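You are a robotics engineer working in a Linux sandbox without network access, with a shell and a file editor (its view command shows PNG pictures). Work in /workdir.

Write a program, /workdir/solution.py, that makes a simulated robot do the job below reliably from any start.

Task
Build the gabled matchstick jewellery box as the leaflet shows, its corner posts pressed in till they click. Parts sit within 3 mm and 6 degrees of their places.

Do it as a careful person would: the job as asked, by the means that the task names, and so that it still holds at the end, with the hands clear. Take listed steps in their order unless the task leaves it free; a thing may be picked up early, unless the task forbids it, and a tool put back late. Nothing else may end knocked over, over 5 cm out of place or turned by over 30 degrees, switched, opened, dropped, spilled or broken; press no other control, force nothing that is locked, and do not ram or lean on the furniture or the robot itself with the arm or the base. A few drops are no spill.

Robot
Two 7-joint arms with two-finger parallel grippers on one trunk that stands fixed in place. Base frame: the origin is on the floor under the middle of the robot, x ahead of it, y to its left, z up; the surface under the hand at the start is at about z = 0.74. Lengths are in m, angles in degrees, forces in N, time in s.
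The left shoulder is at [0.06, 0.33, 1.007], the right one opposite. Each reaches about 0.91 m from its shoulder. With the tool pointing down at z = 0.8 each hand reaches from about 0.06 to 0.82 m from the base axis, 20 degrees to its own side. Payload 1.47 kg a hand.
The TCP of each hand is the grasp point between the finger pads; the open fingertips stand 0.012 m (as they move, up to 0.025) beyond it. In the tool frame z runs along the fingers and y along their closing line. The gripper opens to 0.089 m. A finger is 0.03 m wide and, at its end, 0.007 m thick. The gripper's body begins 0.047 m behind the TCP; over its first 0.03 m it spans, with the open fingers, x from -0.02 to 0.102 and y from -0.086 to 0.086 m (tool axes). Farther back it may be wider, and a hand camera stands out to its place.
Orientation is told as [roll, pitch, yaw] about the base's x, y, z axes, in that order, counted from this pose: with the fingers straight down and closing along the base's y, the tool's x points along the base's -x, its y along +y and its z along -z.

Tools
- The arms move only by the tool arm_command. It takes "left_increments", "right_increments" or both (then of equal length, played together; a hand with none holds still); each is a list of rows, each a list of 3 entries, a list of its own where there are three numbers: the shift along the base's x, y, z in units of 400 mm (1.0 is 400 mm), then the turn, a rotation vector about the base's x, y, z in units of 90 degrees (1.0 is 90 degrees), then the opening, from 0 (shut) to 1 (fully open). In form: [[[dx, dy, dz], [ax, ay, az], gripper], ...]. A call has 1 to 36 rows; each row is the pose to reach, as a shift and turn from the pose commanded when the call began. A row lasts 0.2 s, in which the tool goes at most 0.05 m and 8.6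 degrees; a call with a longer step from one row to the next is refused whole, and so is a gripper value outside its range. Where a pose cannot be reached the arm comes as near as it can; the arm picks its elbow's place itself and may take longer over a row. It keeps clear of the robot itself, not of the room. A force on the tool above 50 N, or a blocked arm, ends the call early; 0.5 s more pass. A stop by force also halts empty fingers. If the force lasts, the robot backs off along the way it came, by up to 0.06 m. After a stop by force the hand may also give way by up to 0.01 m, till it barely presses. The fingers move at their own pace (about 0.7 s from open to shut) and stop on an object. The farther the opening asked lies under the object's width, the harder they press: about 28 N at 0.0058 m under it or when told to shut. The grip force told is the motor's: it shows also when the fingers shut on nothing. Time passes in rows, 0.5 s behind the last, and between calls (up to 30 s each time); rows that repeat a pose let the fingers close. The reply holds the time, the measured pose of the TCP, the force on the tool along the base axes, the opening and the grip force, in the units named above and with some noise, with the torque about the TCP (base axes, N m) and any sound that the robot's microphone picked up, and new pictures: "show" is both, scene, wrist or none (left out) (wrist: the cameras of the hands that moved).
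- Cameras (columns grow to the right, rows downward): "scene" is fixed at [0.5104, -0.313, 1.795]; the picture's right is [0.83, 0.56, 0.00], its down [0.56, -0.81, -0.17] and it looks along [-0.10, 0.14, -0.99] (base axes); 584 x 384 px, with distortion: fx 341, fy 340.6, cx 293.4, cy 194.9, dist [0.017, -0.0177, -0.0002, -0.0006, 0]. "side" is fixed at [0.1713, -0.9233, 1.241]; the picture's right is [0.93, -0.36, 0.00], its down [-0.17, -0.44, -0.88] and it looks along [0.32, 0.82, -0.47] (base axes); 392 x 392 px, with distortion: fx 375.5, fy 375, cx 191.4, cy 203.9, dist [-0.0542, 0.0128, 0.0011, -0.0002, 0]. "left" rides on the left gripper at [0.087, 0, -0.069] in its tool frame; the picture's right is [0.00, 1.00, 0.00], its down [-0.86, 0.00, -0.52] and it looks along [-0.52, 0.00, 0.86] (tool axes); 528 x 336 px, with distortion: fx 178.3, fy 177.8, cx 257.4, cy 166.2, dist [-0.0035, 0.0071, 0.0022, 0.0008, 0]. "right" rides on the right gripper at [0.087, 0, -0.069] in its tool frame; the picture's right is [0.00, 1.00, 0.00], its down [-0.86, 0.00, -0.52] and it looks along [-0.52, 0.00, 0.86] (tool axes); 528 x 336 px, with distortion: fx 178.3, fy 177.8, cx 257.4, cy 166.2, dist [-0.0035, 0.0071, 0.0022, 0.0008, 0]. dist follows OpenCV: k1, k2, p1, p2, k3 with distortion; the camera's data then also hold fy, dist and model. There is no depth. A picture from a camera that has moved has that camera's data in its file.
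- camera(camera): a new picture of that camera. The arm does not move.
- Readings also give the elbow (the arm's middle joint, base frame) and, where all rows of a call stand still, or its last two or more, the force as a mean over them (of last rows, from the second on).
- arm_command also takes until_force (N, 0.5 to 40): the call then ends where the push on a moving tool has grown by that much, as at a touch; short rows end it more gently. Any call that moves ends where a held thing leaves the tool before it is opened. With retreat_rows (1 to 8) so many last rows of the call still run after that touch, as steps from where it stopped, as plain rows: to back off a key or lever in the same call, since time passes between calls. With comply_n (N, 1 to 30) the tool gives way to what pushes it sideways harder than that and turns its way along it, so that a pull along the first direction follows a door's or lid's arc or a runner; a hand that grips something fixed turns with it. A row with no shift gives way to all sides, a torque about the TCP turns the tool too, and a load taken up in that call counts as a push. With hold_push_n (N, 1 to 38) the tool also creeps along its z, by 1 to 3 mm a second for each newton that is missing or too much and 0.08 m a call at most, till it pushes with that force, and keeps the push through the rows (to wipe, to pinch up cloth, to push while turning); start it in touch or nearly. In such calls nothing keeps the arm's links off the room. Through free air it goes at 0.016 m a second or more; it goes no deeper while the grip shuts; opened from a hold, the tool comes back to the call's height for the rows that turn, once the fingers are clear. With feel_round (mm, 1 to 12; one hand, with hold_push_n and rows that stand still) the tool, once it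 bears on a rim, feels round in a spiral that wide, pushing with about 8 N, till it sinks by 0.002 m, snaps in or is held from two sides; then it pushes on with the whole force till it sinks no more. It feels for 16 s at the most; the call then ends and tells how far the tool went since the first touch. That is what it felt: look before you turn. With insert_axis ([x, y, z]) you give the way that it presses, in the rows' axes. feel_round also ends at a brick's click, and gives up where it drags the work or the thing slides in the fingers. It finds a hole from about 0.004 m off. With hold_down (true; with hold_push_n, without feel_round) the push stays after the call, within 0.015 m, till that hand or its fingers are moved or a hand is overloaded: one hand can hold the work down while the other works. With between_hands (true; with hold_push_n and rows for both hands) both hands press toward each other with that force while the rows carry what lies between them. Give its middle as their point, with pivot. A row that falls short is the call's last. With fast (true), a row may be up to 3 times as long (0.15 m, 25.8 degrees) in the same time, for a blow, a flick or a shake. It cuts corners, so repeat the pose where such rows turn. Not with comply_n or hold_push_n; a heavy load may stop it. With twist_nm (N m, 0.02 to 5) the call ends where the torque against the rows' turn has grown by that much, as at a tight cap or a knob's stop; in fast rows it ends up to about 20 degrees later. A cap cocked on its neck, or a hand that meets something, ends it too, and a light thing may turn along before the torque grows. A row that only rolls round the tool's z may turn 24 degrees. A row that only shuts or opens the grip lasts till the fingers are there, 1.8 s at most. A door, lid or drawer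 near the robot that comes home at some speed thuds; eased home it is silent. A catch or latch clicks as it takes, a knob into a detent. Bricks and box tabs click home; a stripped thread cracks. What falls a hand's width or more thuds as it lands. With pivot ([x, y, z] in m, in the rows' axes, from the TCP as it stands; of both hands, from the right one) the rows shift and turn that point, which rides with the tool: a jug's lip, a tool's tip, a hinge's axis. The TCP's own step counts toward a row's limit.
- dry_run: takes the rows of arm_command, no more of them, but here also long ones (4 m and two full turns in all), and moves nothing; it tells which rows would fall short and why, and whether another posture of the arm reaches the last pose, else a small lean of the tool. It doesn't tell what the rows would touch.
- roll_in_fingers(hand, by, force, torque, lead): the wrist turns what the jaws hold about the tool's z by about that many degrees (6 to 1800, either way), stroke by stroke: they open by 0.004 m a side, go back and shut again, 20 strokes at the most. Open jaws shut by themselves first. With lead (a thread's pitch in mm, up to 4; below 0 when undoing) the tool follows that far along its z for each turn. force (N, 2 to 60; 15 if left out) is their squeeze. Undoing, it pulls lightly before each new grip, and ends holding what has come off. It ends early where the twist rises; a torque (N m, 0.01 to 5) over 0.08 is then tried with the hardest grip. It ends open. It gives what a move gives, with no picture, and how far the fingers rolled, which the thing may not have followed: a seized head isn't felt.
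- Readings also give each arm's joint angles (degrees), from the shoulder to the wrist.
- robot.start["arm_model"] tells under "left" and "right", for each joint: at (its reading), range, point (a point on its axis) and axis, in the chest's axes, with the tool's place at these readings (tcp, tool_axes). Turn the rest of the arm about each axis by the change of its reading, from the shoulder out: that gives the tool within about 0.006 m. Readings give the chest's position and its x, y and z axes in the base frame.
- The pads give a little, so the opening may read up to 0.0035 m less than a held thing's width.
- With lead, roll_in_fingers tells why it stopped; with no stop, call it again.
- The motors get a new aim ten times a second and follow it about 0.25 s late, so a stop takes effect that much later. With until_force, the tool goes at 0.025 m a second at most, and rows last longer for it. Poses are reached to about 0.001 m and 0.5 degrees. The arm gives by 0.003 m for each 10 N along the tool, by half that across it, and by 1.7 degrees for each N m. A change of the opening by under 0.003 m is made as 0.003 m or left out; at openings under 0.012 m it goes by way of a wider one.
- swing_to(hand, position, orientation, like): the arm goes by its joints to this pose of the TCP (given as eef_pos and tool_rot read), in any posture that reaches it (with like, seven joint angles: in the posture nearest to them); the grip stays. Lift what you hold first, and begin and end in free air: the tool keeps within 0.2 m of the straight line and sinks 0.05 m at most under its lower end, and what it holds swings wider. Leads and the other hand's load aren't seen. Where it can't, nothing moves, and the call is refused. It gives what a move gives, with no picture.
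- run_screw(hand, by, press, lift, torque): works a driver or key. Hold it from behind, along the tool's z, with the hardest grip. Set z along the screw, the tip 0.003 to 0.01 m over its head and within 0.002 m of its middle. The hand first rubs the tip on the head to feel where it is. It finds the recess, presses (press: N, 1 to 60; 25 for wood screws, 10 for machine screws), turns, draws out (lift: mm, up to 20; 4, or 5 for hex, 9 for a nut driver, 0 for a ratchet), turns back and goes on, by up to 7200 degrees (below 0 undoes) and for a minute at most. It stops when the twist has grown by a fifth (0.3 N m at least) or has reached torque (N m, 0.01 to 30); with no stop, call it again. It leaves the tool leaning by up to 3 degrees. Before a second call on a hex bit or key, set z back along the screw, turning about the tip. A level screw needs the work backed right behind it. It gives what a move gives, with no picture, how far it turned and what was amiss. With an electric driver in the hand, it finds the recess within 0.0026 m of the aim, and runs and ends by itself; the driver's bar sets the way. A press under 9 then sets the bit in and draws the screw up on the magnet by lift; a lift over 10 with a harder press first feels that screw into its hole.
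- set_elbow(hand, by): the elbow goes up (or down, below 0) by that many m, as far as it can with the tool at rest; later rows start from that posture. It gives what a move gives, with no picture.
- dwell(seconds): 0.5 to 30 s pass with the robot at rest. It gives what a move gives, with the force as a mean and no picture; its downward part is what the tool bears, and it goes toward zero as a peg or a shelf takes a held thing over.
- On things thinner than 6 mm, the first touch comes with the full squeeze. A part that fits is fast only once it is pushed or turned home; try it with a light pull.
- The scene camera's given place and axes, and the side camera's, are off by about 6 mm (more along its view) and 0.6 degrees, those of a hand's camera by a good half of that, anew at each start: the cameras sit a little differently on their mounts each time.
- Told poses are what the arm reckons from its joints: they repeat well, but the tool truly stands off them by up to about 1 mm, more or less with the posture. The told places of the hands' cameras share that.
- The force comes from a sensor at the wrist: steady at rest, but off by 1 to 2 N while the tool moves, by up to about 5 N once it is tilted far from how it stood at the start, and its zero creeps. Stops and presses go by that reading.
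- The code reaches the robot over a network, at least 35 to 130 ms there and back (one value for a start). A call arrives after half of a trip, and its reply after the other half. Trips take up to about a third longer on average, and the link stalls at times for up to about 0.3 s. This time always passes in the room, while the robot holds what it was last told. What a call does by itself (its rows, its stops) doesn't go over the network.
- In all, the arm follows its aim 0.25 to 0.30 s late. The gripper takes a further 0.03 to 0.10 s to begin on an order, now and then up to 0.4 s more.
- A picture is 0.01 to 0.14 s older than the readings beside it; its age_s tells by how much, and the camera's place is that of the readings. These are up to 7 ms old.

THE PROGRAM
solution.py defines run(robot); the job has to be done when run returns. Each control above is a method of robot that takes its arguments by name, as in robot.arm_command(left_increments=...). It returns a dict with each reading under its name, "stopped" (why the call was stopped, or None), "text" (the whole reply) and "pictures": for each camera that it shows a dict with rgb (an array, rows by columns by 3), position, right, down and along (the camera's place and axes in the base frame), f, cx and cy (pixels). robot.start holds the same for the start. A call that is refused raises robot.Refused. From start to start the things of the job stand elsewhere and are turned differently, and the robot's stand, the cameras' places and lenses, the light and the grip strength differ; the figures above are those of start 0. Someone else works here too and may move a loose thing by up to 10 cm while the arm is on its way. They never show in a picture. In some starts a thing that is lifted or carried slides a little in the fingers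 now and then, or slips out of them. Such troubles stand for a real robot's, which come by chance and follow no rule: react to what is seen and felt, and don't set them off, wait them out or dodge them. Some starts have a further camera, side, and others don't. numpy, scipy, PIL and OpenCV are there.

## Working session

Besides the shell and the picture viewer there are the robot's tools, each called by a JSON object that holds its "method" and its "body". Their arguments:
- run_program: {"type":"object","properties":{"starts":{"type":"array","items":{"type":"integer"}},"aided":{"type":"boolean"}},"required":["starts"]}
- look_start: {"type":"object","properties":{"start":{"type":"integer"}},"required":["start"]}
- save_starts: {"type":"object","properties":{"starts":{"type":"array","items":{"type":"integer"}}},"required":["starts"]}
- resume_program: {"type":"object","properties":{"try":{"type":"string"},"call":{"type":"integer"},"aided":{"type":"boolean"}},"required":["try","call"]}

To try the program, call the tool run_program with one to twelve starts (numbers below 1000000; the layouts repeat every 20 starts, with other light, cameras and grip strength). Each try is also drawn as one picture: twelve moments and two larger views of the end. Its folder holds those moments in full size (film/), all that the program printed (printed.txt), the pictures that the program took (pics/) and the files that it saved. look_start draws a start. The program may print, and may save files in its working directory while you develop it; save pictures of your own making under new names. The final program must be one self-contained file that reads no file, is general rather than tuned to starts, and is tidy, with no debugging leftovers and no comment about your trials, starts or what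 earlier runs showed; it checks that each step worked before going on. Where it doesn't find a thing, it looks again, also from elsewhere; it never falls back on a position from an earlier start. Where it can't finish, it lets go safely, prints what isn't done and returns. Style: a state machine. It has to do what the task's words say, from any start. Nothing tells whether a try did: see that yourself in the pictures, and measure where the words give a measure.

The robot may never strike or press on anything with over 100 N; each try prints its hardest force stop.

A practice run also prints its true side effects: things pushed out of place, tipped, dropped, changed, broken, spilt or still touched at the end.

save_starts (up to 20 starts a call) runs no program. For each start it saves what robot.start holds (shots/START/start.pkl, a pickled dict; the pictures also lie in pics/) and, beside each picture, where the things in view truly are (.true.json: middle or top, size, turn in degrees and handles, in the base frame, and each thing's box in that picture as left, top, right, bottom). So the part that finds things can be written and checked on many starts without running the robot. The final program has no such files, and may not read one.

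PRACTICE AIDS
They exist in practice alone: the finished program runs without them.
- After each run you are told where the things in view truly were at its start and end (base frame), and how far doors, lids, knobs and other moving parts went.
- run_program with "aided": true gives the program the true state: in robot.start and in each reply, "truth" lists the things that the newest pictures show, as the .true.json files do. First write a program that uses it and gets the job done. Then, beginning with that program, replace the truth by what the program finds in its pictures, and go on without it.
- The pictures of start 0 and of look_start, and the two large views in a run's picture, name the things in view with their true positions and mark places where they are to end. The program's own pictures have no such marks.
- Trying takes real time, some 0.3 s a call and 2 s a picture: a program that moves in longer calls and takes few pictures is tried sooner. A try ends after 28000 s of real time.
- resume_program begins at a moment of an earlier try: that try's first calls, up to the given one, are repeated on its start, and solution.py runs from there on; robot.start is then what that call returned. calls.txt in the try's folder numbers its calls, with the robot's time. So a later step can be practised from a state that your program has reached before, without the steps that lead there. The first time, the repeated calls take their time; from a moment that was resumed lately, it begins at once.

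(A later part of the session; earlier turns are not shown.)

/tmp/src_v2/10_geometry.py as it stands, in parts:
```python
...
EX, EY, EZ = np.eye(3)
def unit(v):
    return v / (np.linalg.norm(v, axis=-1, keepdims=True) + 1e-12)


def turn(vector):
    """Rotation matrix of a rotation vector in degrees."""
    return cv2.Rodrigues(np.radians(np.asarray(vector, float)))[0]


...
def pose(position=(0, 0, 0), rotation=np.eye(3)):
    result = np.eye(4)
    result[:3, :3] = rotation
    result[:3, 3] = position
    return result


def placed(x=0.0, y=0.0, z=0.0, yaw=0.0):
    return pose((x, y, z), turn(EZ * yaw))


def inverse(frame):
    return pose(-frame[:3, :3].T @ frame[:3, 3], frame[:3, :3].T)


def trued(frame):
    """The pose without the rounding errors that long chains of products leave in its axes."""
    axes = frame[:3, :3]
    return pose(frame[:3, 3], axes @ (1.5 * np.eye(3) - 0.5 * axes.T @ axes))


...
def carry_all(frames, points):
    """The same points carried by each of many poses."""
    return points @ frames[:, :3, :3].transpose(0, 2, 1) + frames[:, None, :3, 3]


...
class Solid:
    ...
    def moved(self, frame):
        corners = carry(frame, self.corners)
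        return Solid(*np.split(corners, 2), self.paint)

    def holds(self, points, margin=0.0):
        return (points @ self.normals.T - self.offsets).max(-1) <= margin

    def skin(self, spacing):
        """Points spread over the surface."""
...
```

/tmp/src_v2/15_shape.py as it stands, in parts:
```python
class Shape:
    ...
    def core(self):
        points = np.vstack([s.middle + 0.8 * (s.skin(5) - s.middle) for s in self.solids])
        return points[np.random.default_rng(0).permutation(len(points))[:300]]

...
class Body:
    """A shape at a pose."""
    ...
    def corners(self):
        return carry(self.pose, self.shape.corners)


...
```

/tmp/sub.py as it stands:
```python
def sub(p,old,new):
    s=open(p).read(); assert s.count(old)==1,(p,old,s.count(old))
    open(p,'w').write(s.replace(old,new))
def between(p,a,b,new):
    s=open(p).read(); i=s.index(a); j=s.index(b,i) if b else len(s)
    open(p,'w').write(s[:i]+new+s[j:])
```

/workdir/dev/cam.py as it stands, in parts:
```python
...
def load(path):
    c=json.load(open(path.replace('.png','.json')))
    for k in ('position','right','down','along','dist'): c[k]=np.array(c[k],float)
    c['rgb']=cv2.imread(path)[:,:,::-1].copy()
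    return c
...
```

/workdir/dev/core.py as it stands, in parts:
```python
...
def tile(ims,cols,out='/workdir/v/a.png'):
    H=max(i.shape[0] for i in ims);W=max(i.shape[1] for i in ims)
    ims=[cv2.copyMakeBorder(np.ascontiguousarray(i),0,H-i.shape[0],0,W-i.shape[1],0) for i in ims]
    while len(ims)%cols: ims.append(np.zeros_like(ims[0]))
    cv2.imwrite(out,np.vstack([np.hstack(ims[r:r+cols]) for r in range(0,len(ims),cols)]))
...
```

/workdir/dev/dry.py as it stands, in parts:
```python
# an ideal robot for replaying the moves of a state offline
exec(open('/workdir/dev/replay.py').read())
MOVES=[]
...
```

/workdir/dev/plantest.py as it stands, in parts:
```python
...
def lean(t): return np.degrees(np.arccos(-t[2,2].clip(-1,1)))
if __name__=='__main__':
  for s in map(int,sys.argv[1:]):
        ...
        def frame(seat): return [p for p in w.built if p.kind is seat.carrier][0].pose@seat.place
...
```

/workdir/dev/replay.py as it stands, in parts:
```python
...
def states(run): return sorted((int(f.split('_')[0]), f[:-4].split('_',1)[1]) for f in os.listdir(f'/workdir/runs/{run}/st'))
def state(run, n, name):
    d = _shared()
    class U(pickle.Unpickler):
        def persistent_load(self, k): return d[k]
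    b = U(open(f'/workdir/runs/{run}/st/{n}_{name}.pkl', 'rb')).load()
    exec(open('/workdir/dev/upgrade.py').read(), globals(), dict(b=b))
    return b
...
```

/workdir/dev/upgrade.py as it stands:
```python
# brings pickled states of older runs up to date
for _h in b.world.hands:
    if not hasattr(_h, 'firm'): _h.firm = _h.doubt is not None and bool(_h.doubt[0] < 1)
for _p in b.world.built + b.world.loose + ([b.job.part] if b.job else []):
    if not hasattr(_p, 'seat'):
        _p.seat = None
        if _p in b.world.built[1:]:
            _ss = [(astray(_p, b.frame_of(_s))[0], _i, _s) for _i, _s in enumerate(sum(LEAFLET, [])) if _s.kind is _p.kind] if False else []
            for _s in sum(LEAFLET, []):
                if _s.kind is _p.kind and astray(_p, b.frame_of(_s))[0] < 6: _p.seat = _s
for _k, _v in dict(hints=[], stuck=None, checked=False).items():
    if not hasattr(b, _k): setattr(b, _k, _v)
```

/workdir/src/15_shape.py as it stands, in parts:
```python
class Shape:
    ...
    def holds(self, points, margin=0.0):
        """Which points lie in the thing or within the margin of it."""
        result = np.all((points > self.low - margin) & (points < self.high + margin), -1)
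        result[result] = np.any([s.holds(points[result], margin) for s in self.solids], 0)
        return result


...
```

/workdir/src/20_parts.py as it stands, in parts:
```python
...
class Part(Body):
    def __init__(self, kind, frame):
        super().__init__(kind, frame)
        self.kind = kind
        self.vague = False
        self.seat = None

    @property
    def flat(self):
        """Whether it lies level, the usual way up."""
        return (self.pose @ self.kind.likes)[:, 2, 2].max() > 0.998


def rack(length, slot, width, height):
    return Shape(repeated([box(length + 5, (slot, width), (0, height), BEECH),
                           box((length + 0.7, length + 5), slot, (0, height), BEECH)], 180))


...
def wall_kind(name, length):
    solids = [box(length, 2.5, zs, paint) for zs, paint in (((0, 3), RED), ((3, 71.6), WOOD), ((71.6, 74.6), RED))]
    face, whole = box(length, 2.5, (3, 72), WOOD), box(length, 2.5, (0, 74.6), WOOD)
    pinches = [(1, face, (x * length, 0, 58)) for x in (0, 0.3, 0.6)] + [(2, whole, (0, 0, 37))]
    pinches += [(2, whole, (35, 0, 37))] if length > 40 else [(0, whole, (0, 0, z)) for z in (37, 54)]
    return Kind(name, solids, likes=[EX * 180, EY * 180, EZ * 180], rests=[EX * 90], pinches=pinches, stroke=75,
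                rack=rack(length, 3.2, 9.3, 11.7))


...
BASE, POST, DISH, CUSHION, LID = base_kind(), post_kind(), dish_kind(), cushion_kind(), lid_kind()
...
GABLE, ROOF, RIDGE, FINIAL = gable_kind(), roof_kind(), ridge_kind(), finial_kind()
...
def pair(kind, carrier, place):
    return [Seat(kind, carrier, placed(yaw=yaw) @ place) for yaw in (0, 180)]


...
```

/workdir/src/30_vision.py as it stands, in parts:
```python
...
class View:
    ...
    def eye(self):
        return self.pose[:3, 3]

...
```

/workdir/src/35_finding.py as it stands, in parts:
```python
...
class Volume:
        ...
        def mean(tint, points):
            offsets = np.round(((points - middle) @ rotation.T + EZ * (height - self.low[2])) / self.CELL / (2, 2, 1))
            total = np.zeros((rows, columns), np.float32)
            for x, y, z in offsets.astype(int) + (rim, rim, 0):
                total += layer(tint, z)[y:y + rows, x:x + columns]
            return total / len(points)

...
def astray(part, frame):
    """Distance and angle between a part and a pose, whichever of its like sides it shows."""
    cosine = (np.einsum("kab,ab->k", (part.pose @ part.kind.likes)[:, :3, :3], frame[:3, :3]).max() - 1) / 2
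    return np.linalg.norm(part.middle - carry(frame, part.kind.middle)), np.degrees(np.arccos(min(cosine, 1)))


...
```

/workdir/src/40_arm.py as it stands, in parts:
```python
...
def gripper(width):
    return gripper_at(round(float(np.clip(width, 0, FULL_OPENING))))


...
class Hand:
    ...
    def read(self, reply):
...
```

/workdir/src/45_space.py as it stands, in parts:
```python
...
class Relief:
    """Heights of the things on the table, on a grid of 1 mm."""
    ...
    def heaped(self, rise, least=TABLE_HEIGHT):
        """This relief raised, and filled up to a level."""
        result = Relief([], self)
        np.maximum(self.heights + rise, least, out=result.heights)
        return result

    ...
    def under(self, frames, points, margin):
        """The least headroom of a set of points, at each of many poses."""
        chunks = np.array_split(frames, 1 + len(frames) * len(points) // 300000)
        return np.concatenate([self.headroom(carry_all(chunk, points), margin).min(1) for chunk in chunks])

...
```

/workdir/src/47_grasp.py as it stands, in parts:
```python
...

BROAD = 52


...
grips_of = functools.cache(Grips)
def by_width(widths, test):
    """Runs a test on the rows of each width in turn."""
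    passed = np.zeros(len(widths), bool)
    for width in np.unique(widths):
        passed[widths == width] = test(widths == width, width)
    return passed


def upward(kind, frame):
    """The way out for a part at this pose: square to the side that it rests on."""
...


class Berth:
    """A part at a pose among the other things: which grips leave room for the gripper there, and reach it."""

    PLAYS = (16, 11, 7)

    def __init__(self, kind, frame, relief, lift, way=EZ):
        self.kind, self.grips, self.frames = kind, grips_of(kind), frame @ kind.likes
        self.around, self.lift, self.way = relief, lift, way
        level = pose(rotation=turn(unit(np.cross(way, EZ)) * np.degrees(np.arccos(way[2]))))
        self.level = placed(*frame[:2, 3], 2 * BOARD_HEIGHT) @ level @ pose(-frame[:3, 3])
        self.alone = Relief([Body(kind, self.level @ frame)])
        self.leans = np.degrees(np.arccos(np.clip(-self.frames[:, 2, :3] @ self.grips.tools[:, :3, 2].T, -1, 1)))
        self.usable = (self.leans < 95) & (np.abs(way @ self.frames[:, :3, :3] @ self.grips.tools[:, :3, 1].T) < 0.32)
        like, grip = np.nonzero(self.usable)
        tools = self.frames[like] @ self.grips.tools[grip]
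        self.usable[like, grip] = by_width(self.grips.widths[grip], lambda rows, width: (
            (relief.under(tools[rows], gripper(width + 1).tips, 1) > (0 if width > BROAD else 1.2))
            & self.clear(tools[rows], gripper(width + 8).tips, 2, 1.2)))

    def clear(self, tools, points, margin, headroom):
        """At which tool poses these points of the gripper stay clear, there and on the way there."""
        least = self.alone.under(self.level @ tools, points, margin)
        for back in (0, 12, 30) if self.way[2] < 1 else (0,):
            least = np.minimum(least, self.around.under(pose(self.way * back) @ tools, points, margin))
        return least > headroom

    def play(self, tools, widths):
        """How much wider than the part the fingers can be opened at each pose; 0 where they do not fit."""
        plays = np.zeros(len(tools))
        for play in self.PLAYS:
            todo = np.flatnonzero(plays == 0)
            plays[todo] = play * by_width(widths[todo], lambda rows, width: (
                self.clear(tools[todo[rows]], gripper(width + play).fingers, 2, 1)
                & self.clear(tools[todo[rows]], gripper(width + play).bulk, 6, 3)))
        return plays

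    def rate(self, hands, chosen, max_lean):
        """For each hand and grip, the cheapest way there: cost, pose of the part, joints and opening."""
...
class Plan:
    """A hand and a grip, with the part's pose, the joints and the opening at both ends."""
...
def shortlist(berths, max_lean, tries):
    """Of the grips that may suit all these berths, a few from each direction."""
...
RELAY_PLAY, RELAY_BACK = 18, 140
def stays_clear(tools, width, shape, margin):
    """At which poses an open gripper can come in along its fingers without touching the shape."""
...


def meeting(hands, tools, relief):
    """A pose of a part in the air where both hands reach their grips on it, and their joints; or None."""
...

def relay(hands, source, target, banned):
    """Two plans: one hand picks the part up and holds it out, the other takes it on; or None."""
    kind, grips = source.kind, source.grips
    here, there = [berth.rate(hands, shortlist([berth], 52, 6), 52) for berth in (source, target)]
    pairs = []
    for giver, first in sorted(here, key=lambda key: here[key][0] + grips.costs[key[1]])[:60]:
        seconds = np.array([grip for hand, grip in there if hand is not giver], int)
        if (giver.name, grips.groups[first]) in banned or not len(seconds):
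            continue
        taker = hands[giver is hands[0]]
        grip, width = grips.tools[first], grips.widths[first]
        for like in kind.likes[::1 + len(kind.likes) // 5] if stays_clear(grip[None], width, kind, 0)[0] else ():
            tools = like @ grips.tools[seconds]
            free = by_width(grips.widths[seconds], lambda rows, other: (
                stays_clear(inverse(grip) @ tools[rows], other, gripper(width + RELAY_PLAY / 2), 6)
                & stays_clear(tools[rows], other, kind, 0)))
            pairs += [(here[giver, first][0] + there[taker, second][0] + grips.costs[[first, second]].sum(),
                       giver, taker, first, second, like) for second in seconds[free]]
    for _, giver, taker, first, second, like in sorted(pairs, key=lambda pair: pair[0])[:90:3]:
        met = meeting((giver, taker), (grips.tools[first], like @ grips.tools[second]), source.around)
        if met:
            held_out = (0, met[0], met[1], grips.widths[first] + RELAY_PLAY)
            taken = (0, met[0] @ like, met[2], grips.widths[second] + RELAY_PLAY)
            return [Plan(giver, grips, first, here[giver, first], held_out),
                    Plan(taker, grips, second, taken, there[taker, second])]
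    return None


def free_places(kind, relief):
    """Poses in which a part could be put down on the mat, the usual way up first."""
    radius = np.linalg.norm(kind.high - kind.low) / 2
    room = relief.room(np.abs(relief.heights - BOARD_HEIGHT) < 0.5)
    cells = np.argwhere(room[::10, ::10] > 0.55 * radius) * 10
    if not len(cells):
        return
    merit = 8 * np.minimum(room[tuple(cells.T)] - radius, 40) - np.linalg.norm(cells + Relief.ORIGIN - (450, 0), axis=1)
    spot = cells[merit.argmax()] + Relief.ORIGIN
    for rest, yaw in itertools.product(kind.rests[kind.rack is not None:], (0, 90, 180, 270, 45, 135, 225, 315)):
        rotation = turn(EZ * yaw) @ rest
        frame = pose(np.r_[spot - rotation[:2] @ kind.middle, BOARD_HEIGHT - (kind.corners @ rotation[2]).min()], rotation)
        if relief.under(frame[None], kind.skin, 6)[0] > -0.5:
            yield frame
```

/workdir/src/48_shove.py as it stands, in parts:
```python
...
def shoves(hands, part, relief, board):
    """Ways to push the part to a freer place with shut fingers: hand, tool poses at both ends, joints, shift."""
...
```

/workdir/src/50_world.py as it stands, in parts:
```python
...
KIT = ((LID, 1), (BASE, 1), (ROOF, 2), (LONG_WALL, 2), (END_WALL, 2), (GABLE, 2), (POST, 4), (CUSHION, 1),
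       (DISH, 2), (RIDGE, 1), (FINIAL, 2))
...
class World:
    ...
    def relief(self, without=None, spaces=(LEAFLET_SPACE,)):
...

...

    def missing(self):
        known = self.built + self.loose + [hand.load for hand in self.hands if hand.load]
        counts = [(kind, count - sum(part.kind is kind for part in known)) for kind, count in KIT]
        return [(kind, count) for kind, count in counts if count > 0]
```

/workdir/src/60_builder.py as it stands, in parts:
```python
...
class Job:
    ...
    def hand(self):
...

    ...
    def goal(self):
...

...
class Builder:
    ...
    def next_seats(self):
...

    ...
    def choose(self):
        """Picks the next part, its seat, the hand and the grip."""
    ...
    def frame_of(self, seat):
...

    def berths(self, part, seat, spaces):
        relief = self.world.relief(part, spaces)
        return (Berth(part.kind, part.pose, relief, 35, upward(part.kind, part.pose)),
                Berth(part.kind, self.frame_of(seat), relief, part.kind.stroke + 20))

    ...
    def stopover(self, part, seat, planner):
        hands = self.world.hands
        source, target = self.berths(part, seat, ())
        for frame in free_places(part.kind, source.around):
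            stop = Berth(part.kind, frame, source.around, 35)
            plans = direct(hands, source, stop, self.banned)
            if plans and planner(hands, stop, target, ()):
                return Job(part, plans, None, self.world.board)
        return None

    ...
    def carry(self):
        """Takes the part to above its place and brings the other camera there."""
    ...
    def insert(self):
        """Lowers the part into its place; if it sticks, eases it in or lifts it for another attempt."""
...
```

View /workdir/v/a.png

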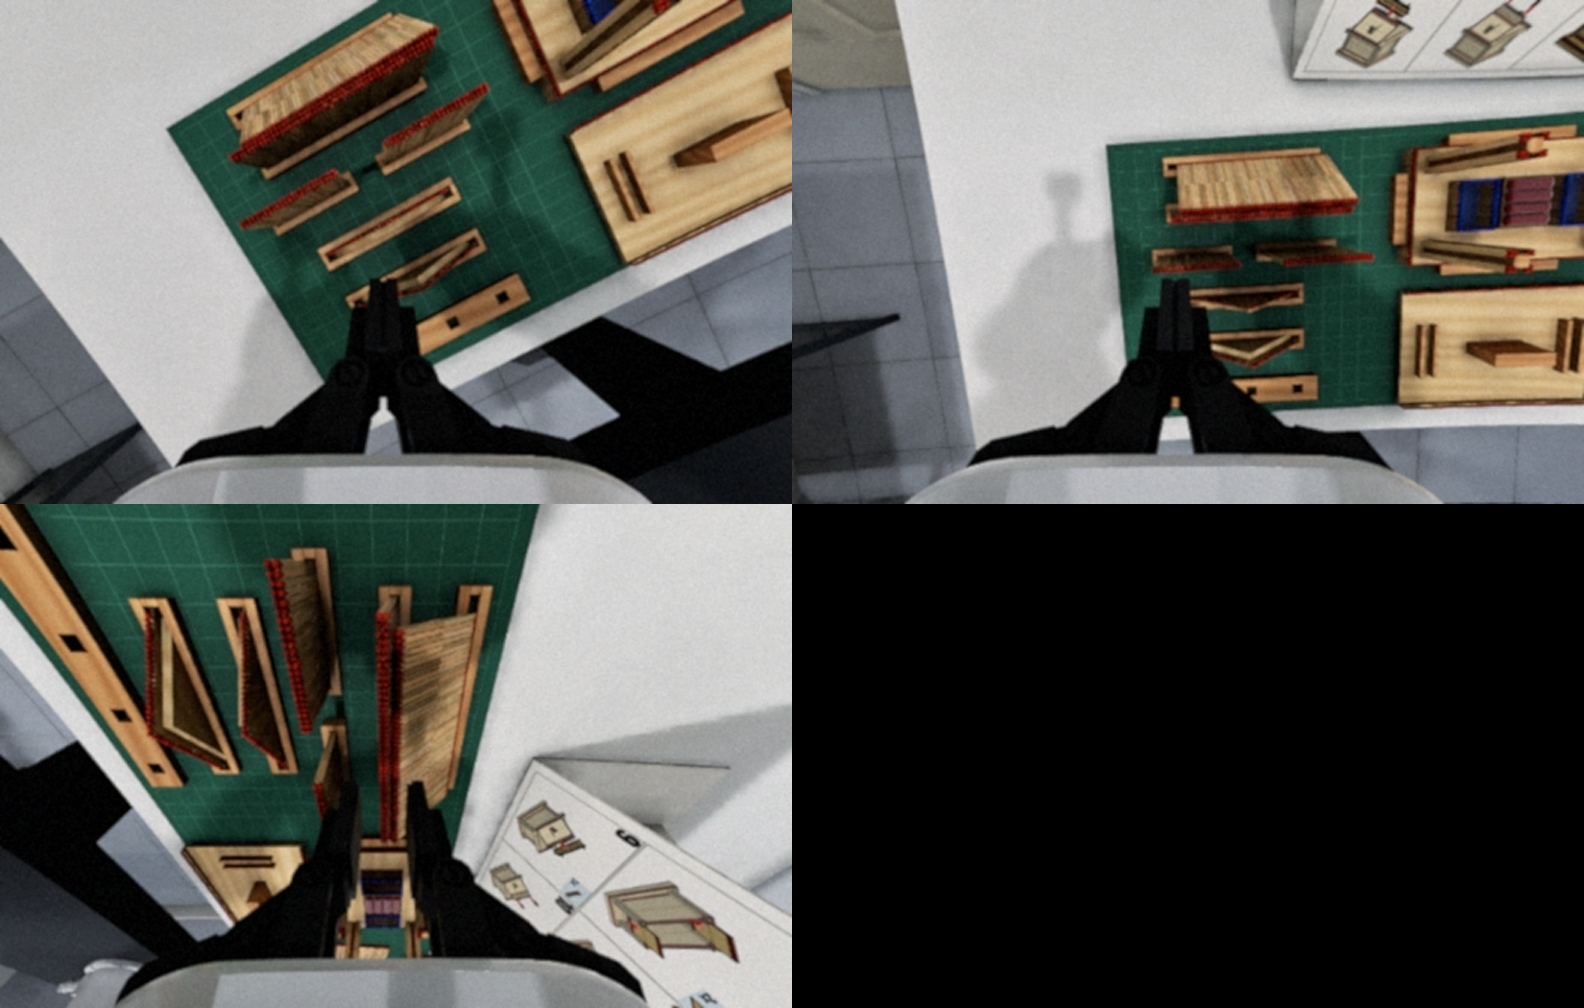

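```bash
cd /workdir && which gcc cc g++ clang tcc; python -c "import numba" ; cat > dev/dropsim.py <<'E'
# offline drops: dropsim.py RUN N kind...   -> dev/rests/RUN_kind.pkl (list of (index of loose part, pose))
exec(open('/workdir/dev/replay.py').read())
KINDS={k.name.replace(' ','_'):k for k,_ in KIT}
def lean(t): return np.degrees(np.arccos(-t[2,2].clip(-1,1)))
def advance_to(b,kind,extra=0):
    w=b.world
    for step in b.steps:
        mine=any(s.kind is kind for s in step)
        for s in list(step)[:extra] if mine else list(step):
            if mine and sum(p.kind is kind for p in w.loose)<2 and s.kind is kind: continue
            p=[p for p in w.loose if p.kind is s.kind][-1]; w.loose.remove(p); p.pose=b.frame_of(s); p.seat=s; w.built.append(p); step.remove(s)
        if mine: return
def world_at(run,kind,extra):
    n=[s for s in states(run) if s[1]=='choose'][0][0]
    b=state(run,n,'choose'); advance_to(b,kind,extra)
    for p in b.world.loose: p.vague=False
    return b
class Field:
    def __init__(s,bodies,centre):
        s.low=np.r_[centre[:2]-230,725.]; n=np.array([460,460,220])
        occ=np.zeros(n,bool)
        for body in bodies:
            for so in body.shape.solids:
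                m=so.moved(body.pose)
                a=np.clip(np.floor(m.corners.min(0)-s.low),0,n).astype(int); e=np.clip(np.ceil(m.corners.max(0)-s.low)+1,0,n).astype(int)
                if (e<=a).any(): continue
                for z in range(a[2],e[2]):
                    P=np.stack(np.meshgrid(np.arange(a[0],e[0]),np.arange(a[1],e[1]),[z],indexing='ij'),-1)[:,:,0]+s.low+0.5
                    occ[a[0]:e[0],a[1]:e[1],z]|=m.holds(P,0.1)
        s.g=ndimage.gaussian_filter(occ.astype(np.float32),0.9); s.n=n
    def depth(s,P):
        idx=(P-s.low-0.5); near=np.clip(np.round(idx).astype(int),0,s.n-1)
        c=np.flatnonzero(s.g[near[:,0],near[:,1],near[:,2]]>0.2)
        if not len(c): return c,None,None
        I=idx[c]; off=np.vstack([np.zeros(3),np.eye(3)*0.7,-np.eye(3)*0.7])
        v=ndimage.map_coordinates(s.g,(I[None]+off[:,None]).reshape(-1,3).T,order=1,mode='nearest').reshape(7,-1)
        k=v[0]>0.5
        return c[k],(v[0][k]-0.5)*2.4,unit((v[4:]-v[1:4]).T[k]+1e-6*EZ)
def fall(kind,frame,v,w,field):
    pts=np.vstack([s.skin(3.5) for s in kind.solids]); inner=np.zeros(len(pts),bool)
    for s in kind.solids: inner|=s.holds(pts,-0.3)
    pts=pts[~inner]; com=kind.core.mean(0); pts=pts-com; c=kind.core-com
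    I=np.eye(3)*(c**2).sum(1).mean()*1.3-c.T@c/len(c)*1.3; Ii=np.linalg.inv(I)
    x=carry(frame,com); R=frame[:3,:3].copy(); dt=0.001; calm=0
    for step in range(2500):
        v=v-EZ*9810*dt; r=pts@R.T
        ids,pen,nrm=field.depth(x+r)
        if len(ids):
            if len(ids)>8:
                q=r[ids]; sel=np.unique(np.r_[q.argmax(0),q.argmin(0),pen.argmax(),(q@(1,1,0)).argmax(),(q@(1,1,0)).argmin(),(q@(1,-1,0)).argmax(),(q@(1,-1,0)).argmin()])
                ids,pen,nrm=ids[sel],pen[sel],nrm[sel]
            W=R@Ii@R.T; q=r[ids]
            S=np.cross(q[:,None],-np.eye(3)[None])   # S[k]@a = q x a
            J=np.concatenate([np.tile(np.eye(3),(len(q),1,1)),-S],2).reshape(-1,6)
            Mi=np.zeros((6,6)); Mi[:3,:3]=np.eye(3); Mi[3:,3:]=W
            u=np.r_[v,w]; lam=np.zeros((len(q),3)); A=J@Mi@J.T
            step_=1/np.abs(A).sum(1).reshape(-1,3).max(1)[:,None]*1.5
            bias=nrm*np.minimum(np.maximum(pen-0.15,0)*60,40)[:,None]; u0=(J@u).reshape(-1,3)
            for _ in range(14):
                lam=lam-step_*(u0+(A@lam.ravel()).reshape(-1,3)-bias)
                ln=np.maximum((lam*nrm).sum(1),0); lt=lam-(lam*nrm).sum(1)[:,None]*nrm
                lam=nrm*ln[:,None]+lt*np.minimum(1,0.55*ln/(np.linalg.norm(lt,axis=1)+1e-9))[:,None]
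            u=u+Mi@J.T@lam.ravel(); v,w=u[:3],u[3:]*0.998
        x=x+v*dt; R=turn(np.degrees(w*dt))@R
        if x[2]<700: return None
        calm=calm+1 if np.linalg.norm(v)<6 and np.linalg.norm(w)<0.25 else 0
        if calm>60: break
    return trued(pose(x-R@com,R))
if __name__=='__main__' and 'dropsim' in sys.argv[0]:
    os.makedirs('/workdir/dev/rests',exist_ok=True)
    run,N=sys.argv[1],int(sys.argv[2]); rng=np.random.default_rng(1)
    for name in sys.argv[3:]:
        kind=KINDS[name]; out=[]
        for extra in ((0,) if kind in (LID,RIDGE) else (0,1)):
            b=world_at(run,kind,extra); w=b.world
            cands=[i for i,p in enumerate(w.loose) if p.kind is kind][:2]
            for i in cands:
                part=w.loose[i]; seat=[s for s in b.next_seats() if s.kind is kind][0]; goal=b.frame_of(seat)
                field=Field([o for o in w.scene if o is not part],part.middle+unit((goal[:3,3]-part.middle)*(1,1,0))*50); rel=w.relief(part,()).heaped(0,781)
                d=(carry(goal,kind.middle)-part.middle)*(1,1,0)
                for _ in range(N):
                    s=rng.exponential(70)+3; lift=26-rel.under(part.pose[None],kind.skin,12)[0]
                    if s<lift: shift,v=EZ*s+np.r_[rng.normal(size=2)*0.7,0],EZ*rng.uniform(0,150)
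                    else:
                        h=min(s-lift,np.linalg.norm(d))
                        fr=np.array([pose(unit(d)*t)@part.pose for t in np.linspace(0,min(h+40,np.linalg.norm(d)),20)])
                        shift=unit(d)*h+EZ*max(lift,(22-rel.under(fr,kind.skin,12)).max()); v=unit(d)*rng.uniform(30,250)
                    m=part.middle; f0=pose(m+shift)@pose(rotation=turn(rng.normal(size=3)*(1.5,1.5,1+0.15*max(s-lift,0))))@pose(-m)@part.pose
                    t=time.time(); f=fall(kind,f0,v,rng.normal(size=3)*0.5,field)
                    out.append((extra,i,f))
                    print(name,extra,i,'from',shift.round(),'->','FLOOR' if f is None else '%s up %s'%((carry(f,kind.middle)-m*(1,1,0)).round(),f[2,:3]),'%.1fs'%(time.time()-t),flush=True)
        pickle.dump(out,open(f'/workdir/dev/rests/{run}_{name}.pkl','wb'))
E
time python dev/dropsim.py 021_start19 4 long_wall
```

```text
long_wall 0 3 from [ -1. -22.  56.] -> [-18. -43. 793.] up [-0.   -0.65  0.76] 0.3s
long_wall 0 3 from [ 0.  0. 42.] -> [ -0.   0. 789.] up [ 0.   -0.01  1.  ] 0.2s
long_wall 0 3 from [-0.  0. 35.] -> [-20.  -0. 791.] up [ 0.   -0.61  0.8 ] 0.5s
long_wall 0 3 from [ 0.  1. 14.] -> [ 39.  -0. 755.] up [-0.    0.94 -0.33] 0.4s
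long_wall 0 4 from [ 0. -1.  7.] -> [ -1.   0. 789.] up [-0.   -0.04  1.  ] 0.3s
long_wall 0 4 from [  6. -48.  56.] -> [ 27. -68. 796.] up [0.   0.47 0.88] 0.4s
long_wall 0 4 from [ 1. -8. 56.] -> [  5. -30. 800.] up [-0.  0.  1.] 0.2s
long_wall 0 4 from [-0.  0. 22.] -> [-19.  -0. 792.] up [ 0.01 -0.6   0.8 ] 0.5s
long_wall 1 3 from [ 1. -0.  8.] -> [ -3.  -0. 789.] up [-0.   -0.08  1.  ] 0.3s
long_wall 1 3 from [ 0. -0.  8.] -> [  0.   0. 789.] up [0.   0.01 1.  ] 0.1s
long_wall 1 3 from [-2. -0. 20.] -> [  5.   2. 794.] up [-0.07  0.15  0.99] 0.3s
long_wall 1 3 from [ 0. -1. 49.] -> [-36.  -0. 765.] up [ 0. -1.  0.] 0.5swhich: no gcc in (/usr/local/sbin:/usr/local/bin:/usr/sbin:/usr/bin:/sbin:/bin)
which: no cc in (/usr/local/sbin:/usr/local/bin:/usr/sbin:/usr/bin:/sbin:/bin)
which: no g++ in (/usr/local/sbin:/usr/local/bin:/usr/sbin:/usr/bin:/sbin:/bin)
which: no clang in (/usr/local/sbin:/usr/local/bin:/usr/sbin:/usr/bin:/sbin:/bin)
which: no tcc in (/usr/local/sbin:/usr/local/bin:/usr/sbin:/usr/bin:/sbin:/bin)
Traceback (most recent call last):
  File "<string>", line 1, in <module>
    import numba
ModuleNotFoundError: No module named 'numba'

real	0m8.749s
user	0m8.028s
sys	0m0.921s
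```

```bash
cd /workdir && (python dev/dropsim.py 021_start19 8 post dish cushion long_wall end_wall lid gable roof_panel ridge finial > /tmp/d19.txt & python dev/dropsim.py 020_start2 8 post dish cushion long_wall end_wall lid gable roof_panel ridge finial > /tmp/d2.txt; wait); wc -l /tmp/d19.txt /tmp/d2.txt; grep FLOOR /tmp/d19.txt /tmp/d2.txt
cat > dev/restbench.py <<'E'
# restbench.py RUN kind[:a-b]...  what the planner makes of simulated drops
exec(open('/workdir/dev/dropsim.py').read().split("if __name__")[0])
run=sys.argv[1]
for arg in sys.argv[2:]:
    name,_,sel=arg.partition(':'); kind=KINDS[name]
    rests=pickle.load(open(f'/workdir/dev/rests/{run}_{name}.pkl','rb')); tally={}
    for k,(extra,i,f) in enumerate(rests):
        if f is None or sel and str(k) not in sel.split(','): continue
        b=world_at(run,kind,extra); part=b.world.loose[i]; old=part.pose; part.pose=f
        if astray(part,old)[0]<2 and astray(part,old)[1]<3: tally['back']=tally.get('back',0)+1; continue
        t=time.time(); nxt=b.choose(); job=b.job; res=nxt.__name__
        if res=='approach':
            res=('other ' if job.part is not part else '')+('stop' if job.seat is None else 'relay' if len(job.plans)>1 else 'direct')
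            info=' | '.join('%s w%.0f c%.1f lean %.0f/%.0f'%(p.hand.name,p.width,p.cost,lean(p.pick@p.grip),lean(p.put@p.grip)) for p in job.plans)
        elif res=='shove':
            s=next(shoves(b.world.hands,b.stuck,b.world.relief(b.stuck,()),b.world.board),None); info=str(s and s[-1].round())
            if s is None: res='NOTHING'
        else: info=''
        tally[res]=tally.get(res,0)+1
        if res!='direct' or sel: print(name,k,(part.middle-b.world.board.pose[:3,3]).round(),'up',f[2,:3],'%.0fs'%(time.time()-t),res,info,flush=True)
    print('==',name,tally,flush=True)
E
(python dev/restbench.py 021_start19 long_wall end_wall gable > /tmp/b1.txt 2>&1 & python dev/restbench.py 021_start19 post dish cushion lid roof_panel ridge finial > /tmp/b2.txt 2>&1 &) ; sleep 420; grep == /tmp/b1.txt /tmp/b2.txt
```

```text
  208 /tmp/d19.txt
  208 /tmp/d2.txt
  416 total
/tmp/b1.txt:== long_wall {'shove': 12, 'direct': 11, 'relay': 1}
/tmp/b2.txt:== post {'direct': 22, 'other direct': 9, 'stop': 1}
/tmp/b2.txt:== dish {'other direct': 8, 'direct': 9, 'back': 6, 'stop': 1}
/tmp/b2.txt:== cushion {'direct': 7, 'back': 5, 'other direct': 3, 'stop': 1}
/tmp/b2.txt:== lid {'direct': 6, 'shove': 1, 'back': 1}
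/tmp/b2.txt:== roof_panel {'other direct': 4, 'direct': 10, 'back': 9, 'shove': 1}
/tmp/b2.txt:== ridge {'back': 4, 'direct': 4}
/tmp/b2.txt:== finial {'other direct': 14, 'direct': 10}
```

```bash
cd /workdir; cat /tmp/b1.txt; grep -v "other direct" /tmp/b2.txt; pgrep -fa restbench
```

```text
long_wall 0 [110. 253.  41.] up [-0.01 -0.63  0.78] 16s shove [  0. 225.   0.]
long_wall 2 [164. 166.   4.] up [-0.02  0.95 -0.31] 7s shove [ 0. 30.  0.]
long_wall 3 [169. 256.   4.] up [ 0.01  0.94 -0.33] 7s shove [  0. 210.   0.]
long_wall 7 [167. 253.   4.] up [ 0.    0.94 -0.34] 7s shove [  0. 210.   0.]
long_wall 8 [103. 270.  40.] up [-0.    0.61  0.79] 10s shove [  0. 225.   0.]
long_wall 9 [ 76. 146.  30.] up [-0.13 -0.87  0.48] 186s relay left w75 c9.8 lean 30/53 | right w5 c2.6 lean 46/0
long_wall 10 [ 62. 270.  41.] up [-0.03 -0.58  0.82] 13s shove [  0. 225.   0.]
long_wall 11 [ 64. 253.  42.] up [-0.01 -0.63  0.78] 15s shove [  0. 225.   0.]
long_wall 13 [ 63. 271.  41.] up [-0.   -0.61  0.79] 13s shove [  0. 225.   0.]
long_wall 15 [106. 219.  45.] up [-0.01  0.54  0.84] 14s shove [-16. -58.   0.]
long_wall 18 [170. 268.   4.] up [-0.01  0.94 -0.33] 6s shove [  0. 180.   0.]
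long_wall 20 [ 82. 247.  14.] up [-0. -1. -0.] 5s shove [  0. 225.   0.]
long_wall 23 [ 90. 270.  14.] up [-0. -1. -0.] 6s shove [  0. 225.   0.]
== long_wall {'shove': 12, 'direct': 11, 'relay': 1}
end_wall 4 [  2. 332.  24.] up [-0.51 -0.85 -0.09] 303s stop left w75 c9.5 lean 31/0
end_wall 7 [ 73. 325.  14.] up [-0.  1.  0.] 97s relay left w74 c7.8 lean 0/61 | right w5 c0.2 lean 34/0
end_wall 8 [ 93. 162.   9.] up [ 0.18  0.98 -0.  ] 189s stop left w75 c11.3 lean 10/0
end_wall 10 [59. 66. 61.] up [-0.03 -0.56  0.83] 122s relay left w74 c7.9 lean 6/73 | right w5 c0.5 lean 79/0
end_wall 12 [ 83. 196.  14.] up [ 0.  1. -0.] 92s relay left w74 c7.7 lean 0/65 | right w5 c0.2 lean 35/0
end_wall 13 [ 54. 151.  37.] up [0.   0.01 1.  ] 3s other direct left w5 c0.2 lean 0/0
end_wall 14 [ 73. 215.  14.] up [ 0.  1. -0.] 97s relay left w74 c7.9 lean 0/61 | right w5 c0.2 lean 34/0
end_wall 16 [ 74. 323.  14.] up [0. 1. 0.] 92s relay left w74 c7.8 lean 0/61 | right w5 c0.2 lean 34/0
end_wall 17 [  9. 204.  20.] up [ 0.15 -0.94 -0.32] 94s relay left w74 c9.4 lean 9/51 | right w5 c0.3 lean 71/0
end_wall 18 [ 51. 113.  31.] up [-0.    0.63  0.78] 100s relay left w74 c9.1 lean 41/62 | right w5 c0.3 lean 46/0
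post 30 [-183.  155.   -2.] up [-1.   -0.01  0.  ] 2s stop right w18 c7.9 lean 0/0
dish 21 [ -44. -291.   17.] up [-0.  1.  0.] 2s stop right w50 c6.6 lean 50/40
cushion 8 [80.  1. 34.] up [ 0.29 -0.    0.96] 2s stop right w44 c2.3 lean 7/10
lid 2 [-102.  -35.   20.] up [-0.27  0.   -0.96] 2s shove [ 19. -72.   0.]
== lid {'direct': 6, 'shove': 1, 'back': 1}
roof_panel 19 [ -21. -126.    9.] up [ 0.39 -0.   -0.92] 8s shove [ -0. -90.   0.]
== ridge {'back': 4, 'direct': 4}
```

```bash
cd /workdir && pkill -f restbench; tail -n +25 /tmp/b1.txt; cp -r src /tmp/src_v3 && python - <<'E'
import sys; sys.path.insert(0,'/tmp')
from sub import *
between('src/47_grasp.py','class Berth:','    def play(self','''class Berth:
    """A part at a pose among the other things: which grips leave room for the gripper there, and reach it.

    The gripper comes straight down or, to a part that is tilted, in along its fingers.
    """

    PLAYS = (16, 11, 7)

    def __init__(self, kind, frame, relief, lift, tilted=False):
        self.kind, self.grips, self.frames = kind, grips_of(kind), frame @ kind.likes
        self.around, self.alone, self.lift, self.tilted = relief, Relief([Body(kind, frame)]), lift, tilted
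        self.leans = np.degrees(np.arccos(np.clip(-self.frames[:, 2, :3] @ self.grips.tools[:, :3, 2].T, -1, 1)))
        self.usable = (self.leans < 95) & (tilted | (np.abs(self.frames[:, 2, :3] @ self.grips.tools[:, :3, 1].T) < 0.32))
        like, grip = np.nonzero(self.usable)
        tools = self.frames[like] @ self.grips.tools[grip]
        self.usable[like, grip] = by_width(self.grips.widths[grip], lambda rows, width: (
            (relief.under(tools[rows], gripper(width + 1).tips, 1) > (0 if width > BROAD else 1.2))
            & self.clear(tools[rows], gripper(width + 8).tips, 2, 1.2)))

    def clear(self, tools, points, margin, headroom):
        """At which tool poses these points of the gripper stay clear, there and on the way there."""
        good = self.alone.under(tools @ placed(z=-RUN_IN * self.tilted), points, margin) > headroom
        for back in np.linspace(0, RUN_IN, 4) if self.tilted else (0,):
            good[good] = self.around.under(tools[good], points - back * EZ, margin) > headroom
            if self.tilted:
                local = carry_all(inverse(self.frames[0]) @ tools[good], points - back * EZ)
                good[good] = ~self.kind.holds(local, margin).any(1)
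        return good

''')
sub('src/47_grasp.py','BROAD = 52\n','BROAD, RUN_IN = 52, 42\n')
sub('src/60_builder.py','Berth(part.kind, part.pose, relief, 35, upward(part.kind, part.pose))','Berth(part.kind, part.pose, relief, 35, not part.level)')
sub('src/20_parts.py','''

def rack(length''','''
    @property
    def level(self):
        """Whether it lies level on any of its sides."""
        return max((self.pose @ self.kind.likes)[:, 2, :3].dot(rest[2]).max() for rest in self.kind.rests) > 0.998


def rack(length''')
E
cat > /tmp/prof.py <<'E'
import cProfile,pstats,sys
sys.argv=['x']+sys.argv[1:]
cProfile.run(open('/workdir/dev/restbench.py').read(),'/tmp/p.out')
pstats.Stats('/tmp/p.out').sort_stats('cumtime').print_stats(22)
E
(python /tmp/prof.py 021_start19 end_wall:7 | cut -c1-150 | grep -v "^$" > /tmp/b2.txt &  python dev/restbench.py 021_start19 long_wall:0,2,3,8,10,11,13,15,18,20,23; wait); cat /tmp/b2.txt
```

```text
long_wall 0 [110. 253.  41.] up [-0.01 -0.63  0.78] 16s shove [  0. 225.   0.]
long_wall 2 [164. 166.   4.] up [-0.02  0.95 -0.31] 12s shove [ 0. 30.  0.]
long_wall 3 [169. 256.   4.] up [ 0.01  0.94 -0.33] 12s shove [  0. 210.   0.]
long_wall 8 [103. 270.  40.] up [-0.    0.61  0.79] 12s shove [  0. 225.   0.]
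long_wall 10 [ 62. 270.  41.] up [-0.03 -0.58  0.82] 11s shove [  0. 225.   0.]
long_wall 11 [ 64. 253.  42.] up [-0.01 -0.63  0.78] 11s shove [  0. 225.   0.]
long_wall 13 [ 63. 271.  41.] up [-0.   -0.61  0.79] 11s shove [  0. 225.   0.]
long_wall 15 [106. 219.  45.] up [-0.01  0.54  0.84] 3s direct left w5 c11.3 lean 51/40
long_wall 18 [170. 268.   4.] up [-0.01  0.94 -0.33] 8s shove [  0. 180.   0.]
long_wall 20 [ 82. 247.  14.] up [-0. -1. -0.] 7s shove [  0. 225.   0.]
long_wall 23 [ 90. 270.  14.] up [-0. -1. -0.] 7s shove [  0. 225.   0.]
== long_wall {'shove': 10, 'direct': 1}
end_wall 7 [ 73. 325.  14.] up [-0.  1.  0.] 145s relay left w74 c7.8 lean 0/61 | right w5 c0.2 lean 34/0
== end_wall {'relay': 1}
Fri Jan  1 19:42:49 2027    /tmp/p.out
         2595450 function calls (2578415 primitive calls) in 145.919 seconds
   Ordered by: cumulative time
   List reduced from 2430 to 22 due to restriction <22>
   ncalls  tottime  percall  cumtime  percall filename:lineno(function)
    415/1    0.014    0.000  145.920  145.920 {built-in method builtins.exec}
        1    0.000    0.000  145.174  145.174 /workdir/src/60_builder.py:136(choose)
        2    0.009    0.005  142.038   71.019 /workdir/src/60_builder.py:201(job_for)
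      479    0.019    0.000  136.083    0.284 /workdir/src/47_grasp.py:46(by_width)
        1    0.002    0.002  134.214  134.214 /workdir/src/60_builder.py:211(detour)
        1    0.189    0.189  130.121  130.121 /workdir/src/47_grasp.py:194(relay)
      240    0.030    0.000  128.359    0.535 /workdir/src/47_grasp.py:207(<lambda>)
      540    0.179    0.000  128.328    0.238 /workdir/src/47_grasp.py:163(stays_clear)
      543   28.848    0.053  121.484    0.224 /workdir/src/15_shape.py:29(holds)
     3315   39.579    0.012   82.711    0.025 /workdir/src/10_geometry.py:99(holds)
    80922   53.748    0.001   53.748    0.001 {method 'reduce' of 'numpy.ufunc' objects}
     8999    0.034    0.000   43.160    0.005 {method 'max' of 'numpy.ndarray' objects}
       16    0.638    0.040   13.796    0.862 /workdir/src/47_grasp.py:69(__init__)
        6    0.000    0.000   12.895    2.149 /workdir/src/60_builder.py:196(berths)
     1443    8.739    0.006    8.742    0.006 /workdir/src/10_geometry.py:47(carry_all)
      438    0.020    0.000    7.144    0.016 /workdir/src/45_space.py:56(under)
        1    5.352    5.352    7.015    7.015 /workdir/src/47_grasp.py:13(__init__)
       32    0.110    0.003    6.100    0.191 /workdir/src/47_grasp.py:76(<lambda>)
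      198    0.103    0.001    5.038    0.025 /workdir/src/47_grasp.py:80(clear)
```

```bash
cd /workdir && python - <<'E'
import sys; sys.path.insert(0,'/tmp')
from sub import *
sub('src/10_geometry.py',"return (points @ self.normals.T - self.offsets).max(-1) <= margin","return np.all(self.normals @ points.T <= self.offsets[:, None] + margin, 0)")
sub('src/15_shape.py',"        result = np.all((points > self.low - margin) & (points < self.high + margin), -1)\n        result[result] = np.any([s.holds(points[result], margin) for s in self.solids], 0)\n",
"        within = np.abs(points - self.middle) < (self.high - self.low) / 2 + margin\n        result = within[..., 0] & within[..., 1] & within[..., 2]\n        near = points[result]\n        result[result] = np.any([s.holds(near, margin) for s in self.solids], 0)\n")
sub('src/20_parts.py',"    pinches = [(1, face, (x * length, 0, 58)) for x in (0, 0.3, 0.6)] + [(2, whole, (0, 0, 37))]\n",
"    pinches = [(1, face, (x * length, 0, 58)) for x in (0, 0.3, 0.6)] + [(1, face, (length - 8, 0, z)) for z in (37, 60)]\n    pinches += [(2, whole, (0, 0, 37))]\n")
between('src/47_grasp.py','def relay(','def free_places','''def cheapest(ways, grips, count):
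    """The hands and grips of the cheapest ways, no more than two from one direction."""
    chosen = {}
    for hand, grip in sorted(ways, key=lambda key: ways[key][0] + grips.costs[key[1]]):
        chosen.setdefault((hand, grips.groups[grip]), []).append((hand, grip))
    return [key for keys in chosen.values() for key in keys[:2]][:count]


def relay(hands, source, target, banned):
    """Two plans: one hand picks the part up and holds it out, the other takes it on; or None."""
    kind, grips = source.kind, source.grips
    here, there = [berth.rate(hands, shortlist([berth], 60, 6), 60) for berth in (source, target)]
    takers = [(hand, grip) for hand, grip in cheapest(there, grips, 120)
              if stays_clear(grips.tools[grip][None], grips.widths[grip], kind, 0)[0]]
    pairs = []
    for giver, first in cheapest(here, grips, 40):
        seconds = np.array([grip for hand, grip in takers if hand is not giver], int)
        if (giver.name, grips.groups[first]) in banned or not len(seconds):
            continue
        taker = hands[giver is hands[0]]
        grip, width = grips.tools[first], grips.widths[first]
        for like in kind.likes[::1 + len(kind.likes) // 5] if stays_clear(grip[None], width, kind, 0)[0] else ():
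            tools = inverse(grip) @ like @ grips.tools[seconds]
            free = by_width(grips.widths[seconds], lambda rows, other: stays_clear(
                tools[rows], other, gripper(width + RELAY_PLAY / 2), 6))
            pairs += [(here[giver, first][0] + there[taker, second][0] + grips.costs[[first, second]].sum(),
                       giver, taker, first, second, like) for second in seconds[free]]
    for _, giver, taker, first, second, like in sorted(pairs, key=lambda pair: pair[0])[:90:3]:
        met = meeting((giver, taker), (grips.tools[first], like @ grips.tools[second]), source.around)
        if met:
            held_out = (0, met[0], met[1], grips.widths[first] + RELAY_PLAY)
            taken = (0, met[0] @ like, met[2], grips.widths[second] + RELAY_PLAY)
            return [Plan(giver, grips, first, here[giver, first], held_out),
                    Plan(taker, grips, second, taken, there[taker, second])]
    return None


''')
sub('src/60_builder.py',"        for frame in free_places(part.kind, source.around):\n","        for frame in itertools.chain(self.world.empty_racks(part), free_places(part.kind, source.around)):\n")
sub('src/50_world.py',"    def missing(self):",'''    def empty_racks(self, part):
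        """The poses in which the part could stand in a rack that nothing else is in or on."""
        relief = self.relief(part, ())
        frames = [rack.pose for rack in self.racks if rack.shape is part.kind.rack]
        return [frame for frame in frames if relief.under(frame[None], part.kind.core, 0)[0] > -12]

    def missing(self):''')
E
(python /tmp/prof.py 021_start19 end_wall:7 | cut -c1-150 | grep -v "^$" |head -20 > /tmp/b2.txt &  python dev/restbench.py 021_start19 long_wall:0,8,10,11,13,15; wait); cat /tmp/b2.txt
```

```text
long_wall 0 [110. 253.  41.] up [-0.01 -0.63  0.78] 19s stop left w5 c9.4 lean 43/20
long_wall 8 [103. 270.  40.] up [-0.    0.61  0.79] 14s shove [  0. 225.   0.]
long_wall 10 [ 62. 270.  41.] up [-0.03 -0.58  0.82] 15s shove [  0. 225.   0.]
long_wall 11 [ 64. 253.  42.] up [-0.01 -0.63  0.78] 14s shove [  0. 225.   0.]
long_wall 13 [ 63. 271.  41.] up [-0.   -0.61  0.79] 14s shove [  0. 225.   0.]
long_wall 15 [106. 219.  45.] up [-0.01  0.54  0.84] 4s direct left w5 c11.3 lean 51/40
== long_wall {'stop': 1, 'shove': 4, 'direct': 1}
end_wall 7 [ 73. 325.  14.] up [-0.  1.  0.] 18s stop left w74 c16.6 lean 20/70
== end_wall {'stop': 1}
Fri Jan  1 19:44:15 2027    /tmp/p.out
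         2612370 function calls (2595398 primitive calls) in 18.880 seconds
   Ordered by: cumulative time
   List reduced from 2409 to 22 due to restriction <22>
   ncalls  tottime  percall  cumtime  percall filename:lineno(function)
    415/1    0.010    0.000   18.881   18.881 {built-in method builtins.exec}
        1    0.000    0.000   18.043   18.043 /workdir/src/60_builder.py:136(choose)
       11    0.549    0.050   16.795    1.527 /workdir/src/47_grasp.py:69(__init__)
        5    0.000    0.000   16.227    3.245 /workdir/src/60_builder.py:196(berths)
        1    0.004    0.004   15.042   15.042 /workdir/src/60_builder.py:201(job_for)
        1    8.001    8.001   10.076   10.076 /workdir/src/47_grasp.py:13(__init__)
      108    0.006    0.000    7.105    0.066 /workdir/src/47_grasp.py:46(by_width)
      128    0.016    0.000    6.489    0.051 /workdir/src/45_space.py:56(under)
       22    0.113    0.005    6.128    0.279 /workdir/src/47_grasp.py:76(<lambda>)
       52    0.114    0.002    4.611    0.089 /workdir/src/47_grasp.py:80(clear)
      573    0.921    0.002    4.137    0.007 /workdir/src/45_space.py:49(headroom)
      573    1.785    0.003    3.112    0.005 /workdir/src/45_space.py:40(cells)
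        1    0.002    0.002    3.000    3.000 /workdir/src/60_builder.py:211(detour)
```

```bash
cd /workdir && cat > /tmp/dbg.py <<'E'
exec(open('/workdir/dev/dropsim.py').read().split("if __name__")[0])
run,name=sys.argv[1:3]; kind=KINDS[name]
rests=pickle.load(open(f'/workdir/dev/rests/{run}_{name}.pkl','rb'))
for k in map(int,sys.argv[3:]):
    extra,i,f=rests[k]; b=world_at(run,kind,extra); w=b.world; part=w.loose[i]; part.pose=f
    src,tgt=b.berths(part,b.next_seats()[0],())
    print(k,'corners',(carry(f,np.array([[0,0,0],[0,0,74.6],[74.4,0,37],[-74.4,0,37]]))-w.board.pose[:3,3]).round().tolist())
    print('  others',[(p.kind.name,(p.middle-w.board.pose[:3,3]).round().tolist()) for p in w.loose if p is not part and np.linalg.norm(p.middle-part.middle)<100])
    li,g=np.nonzero(src.usable); print('  usable',len(g),'leans',np.unique(src.leans[li,g].round(-1),return_counts=True))
    tools=src.frames[li]@src.grips.tools[g]; pl=src.play(tools,src.grips.widths[g]); print('  play',np.unique(src.leans[li,g][pl>0].round(-1),return_counts=True))
    ways=src.rate(w.hands,np.unique(g),95); print('  ways',len(ways),sorted(round(v[0]+src.grips.costs[key[1]],1) for key,v in ways.items())[:5])
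    for fr in w.empty_racks(part):
        st=Berth(kind,fr,src.around,35); gs=np.array(sorted({g for _,g in ways}),int); th=st.rate(w.hands,gs,95); print('  rack',len(th),'common',len(set(th)&set(ways)))
E
python /tmp/dbg.py 021_start19 long_wall 8 10 11 13
```

```text
8 corners [[80.0, 270.0, 10.0], [126.0, 270.0, 69.0], [103.0, 345.0, 39.0], [103.0, 196.0, 40.0]]
  others [('long wall', [130.0, 270.0, 37.0]), ('end wall', [36.0, 326.0, 37.0]), ('end wall', [36.0, 215.0, 37.0])]
  usable 1652 leans (array([40., 50., 60., 70., 80., 90.]), array([ 16, 110,  90, 386, 390, 660]))
  play (array([50., 60., 70.]), array([14, 10, 44]))
  ways 0 []
  rack 0 common 0
10 corners [[84.0, 270.0, 10.0], [41.0, 271.0, 71.0], [62.0, 345.0, 38.0], [63.0, 196.0, 43.0]]
  others [('long wall', [130.0, 270.0, 37.0]), ('end wall', [36.0, 326.0, 37.0]), ('end wall', [36.0, 215.0, 37.0]), ('gable', [-14.0, 275.0, 27.0])]
  usable 704 leans (array([50., 60., 70., 80., 90.]), array([  4,   4,  28, 194, 474]))
  play (array([], dtype=float64), array([], dtype=int64))
  ways 0 []
  rack 0 common 0
11 corners [[87.0, 252.0, 13.0], [40.0, 253.0, 71.0], [64.0, 327.0, 41.0], [64.0, 178.0, 42.0]]
  others [('long wall', [130.0, 270.0, 37.0]), ('end wall', [36.0, 326.0, 37.0]), ('end wall', [36.0, 215.0, 37.0]), ('gable', [-14.0, 275.0, 27.0])]
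  usable 1924 leans (array([40., 50., 60., 70., 80., 90.]), array([  8, 156, 206, 506, 332, 716]))
  play (array([], dtype=float64), array([], dtype=int64))
  ways 0 []
  rack 0 common 0
13 corners [[86.0, 271.0, 11.0], [40.0, 271.0, 71.0], [63.0, 345.0, 41.0], [63.0, 196.0, 41.0]]
  others [('long wall', [130.0, 270.0, 37.0]), ('end wall', [36.0, 326.0, 37.0]), ('end wall', [36.0, 215.0, 37.0]), ('gable', [-14.0, 275.0, 27.0])]
  usable 750 leans (array([70., 80., 90.]), array([ 30, 164, 556]))
  play (array([], dtype=float64), array([], dtype=int64))
  ways 0 []
  rack 0 common 0
```

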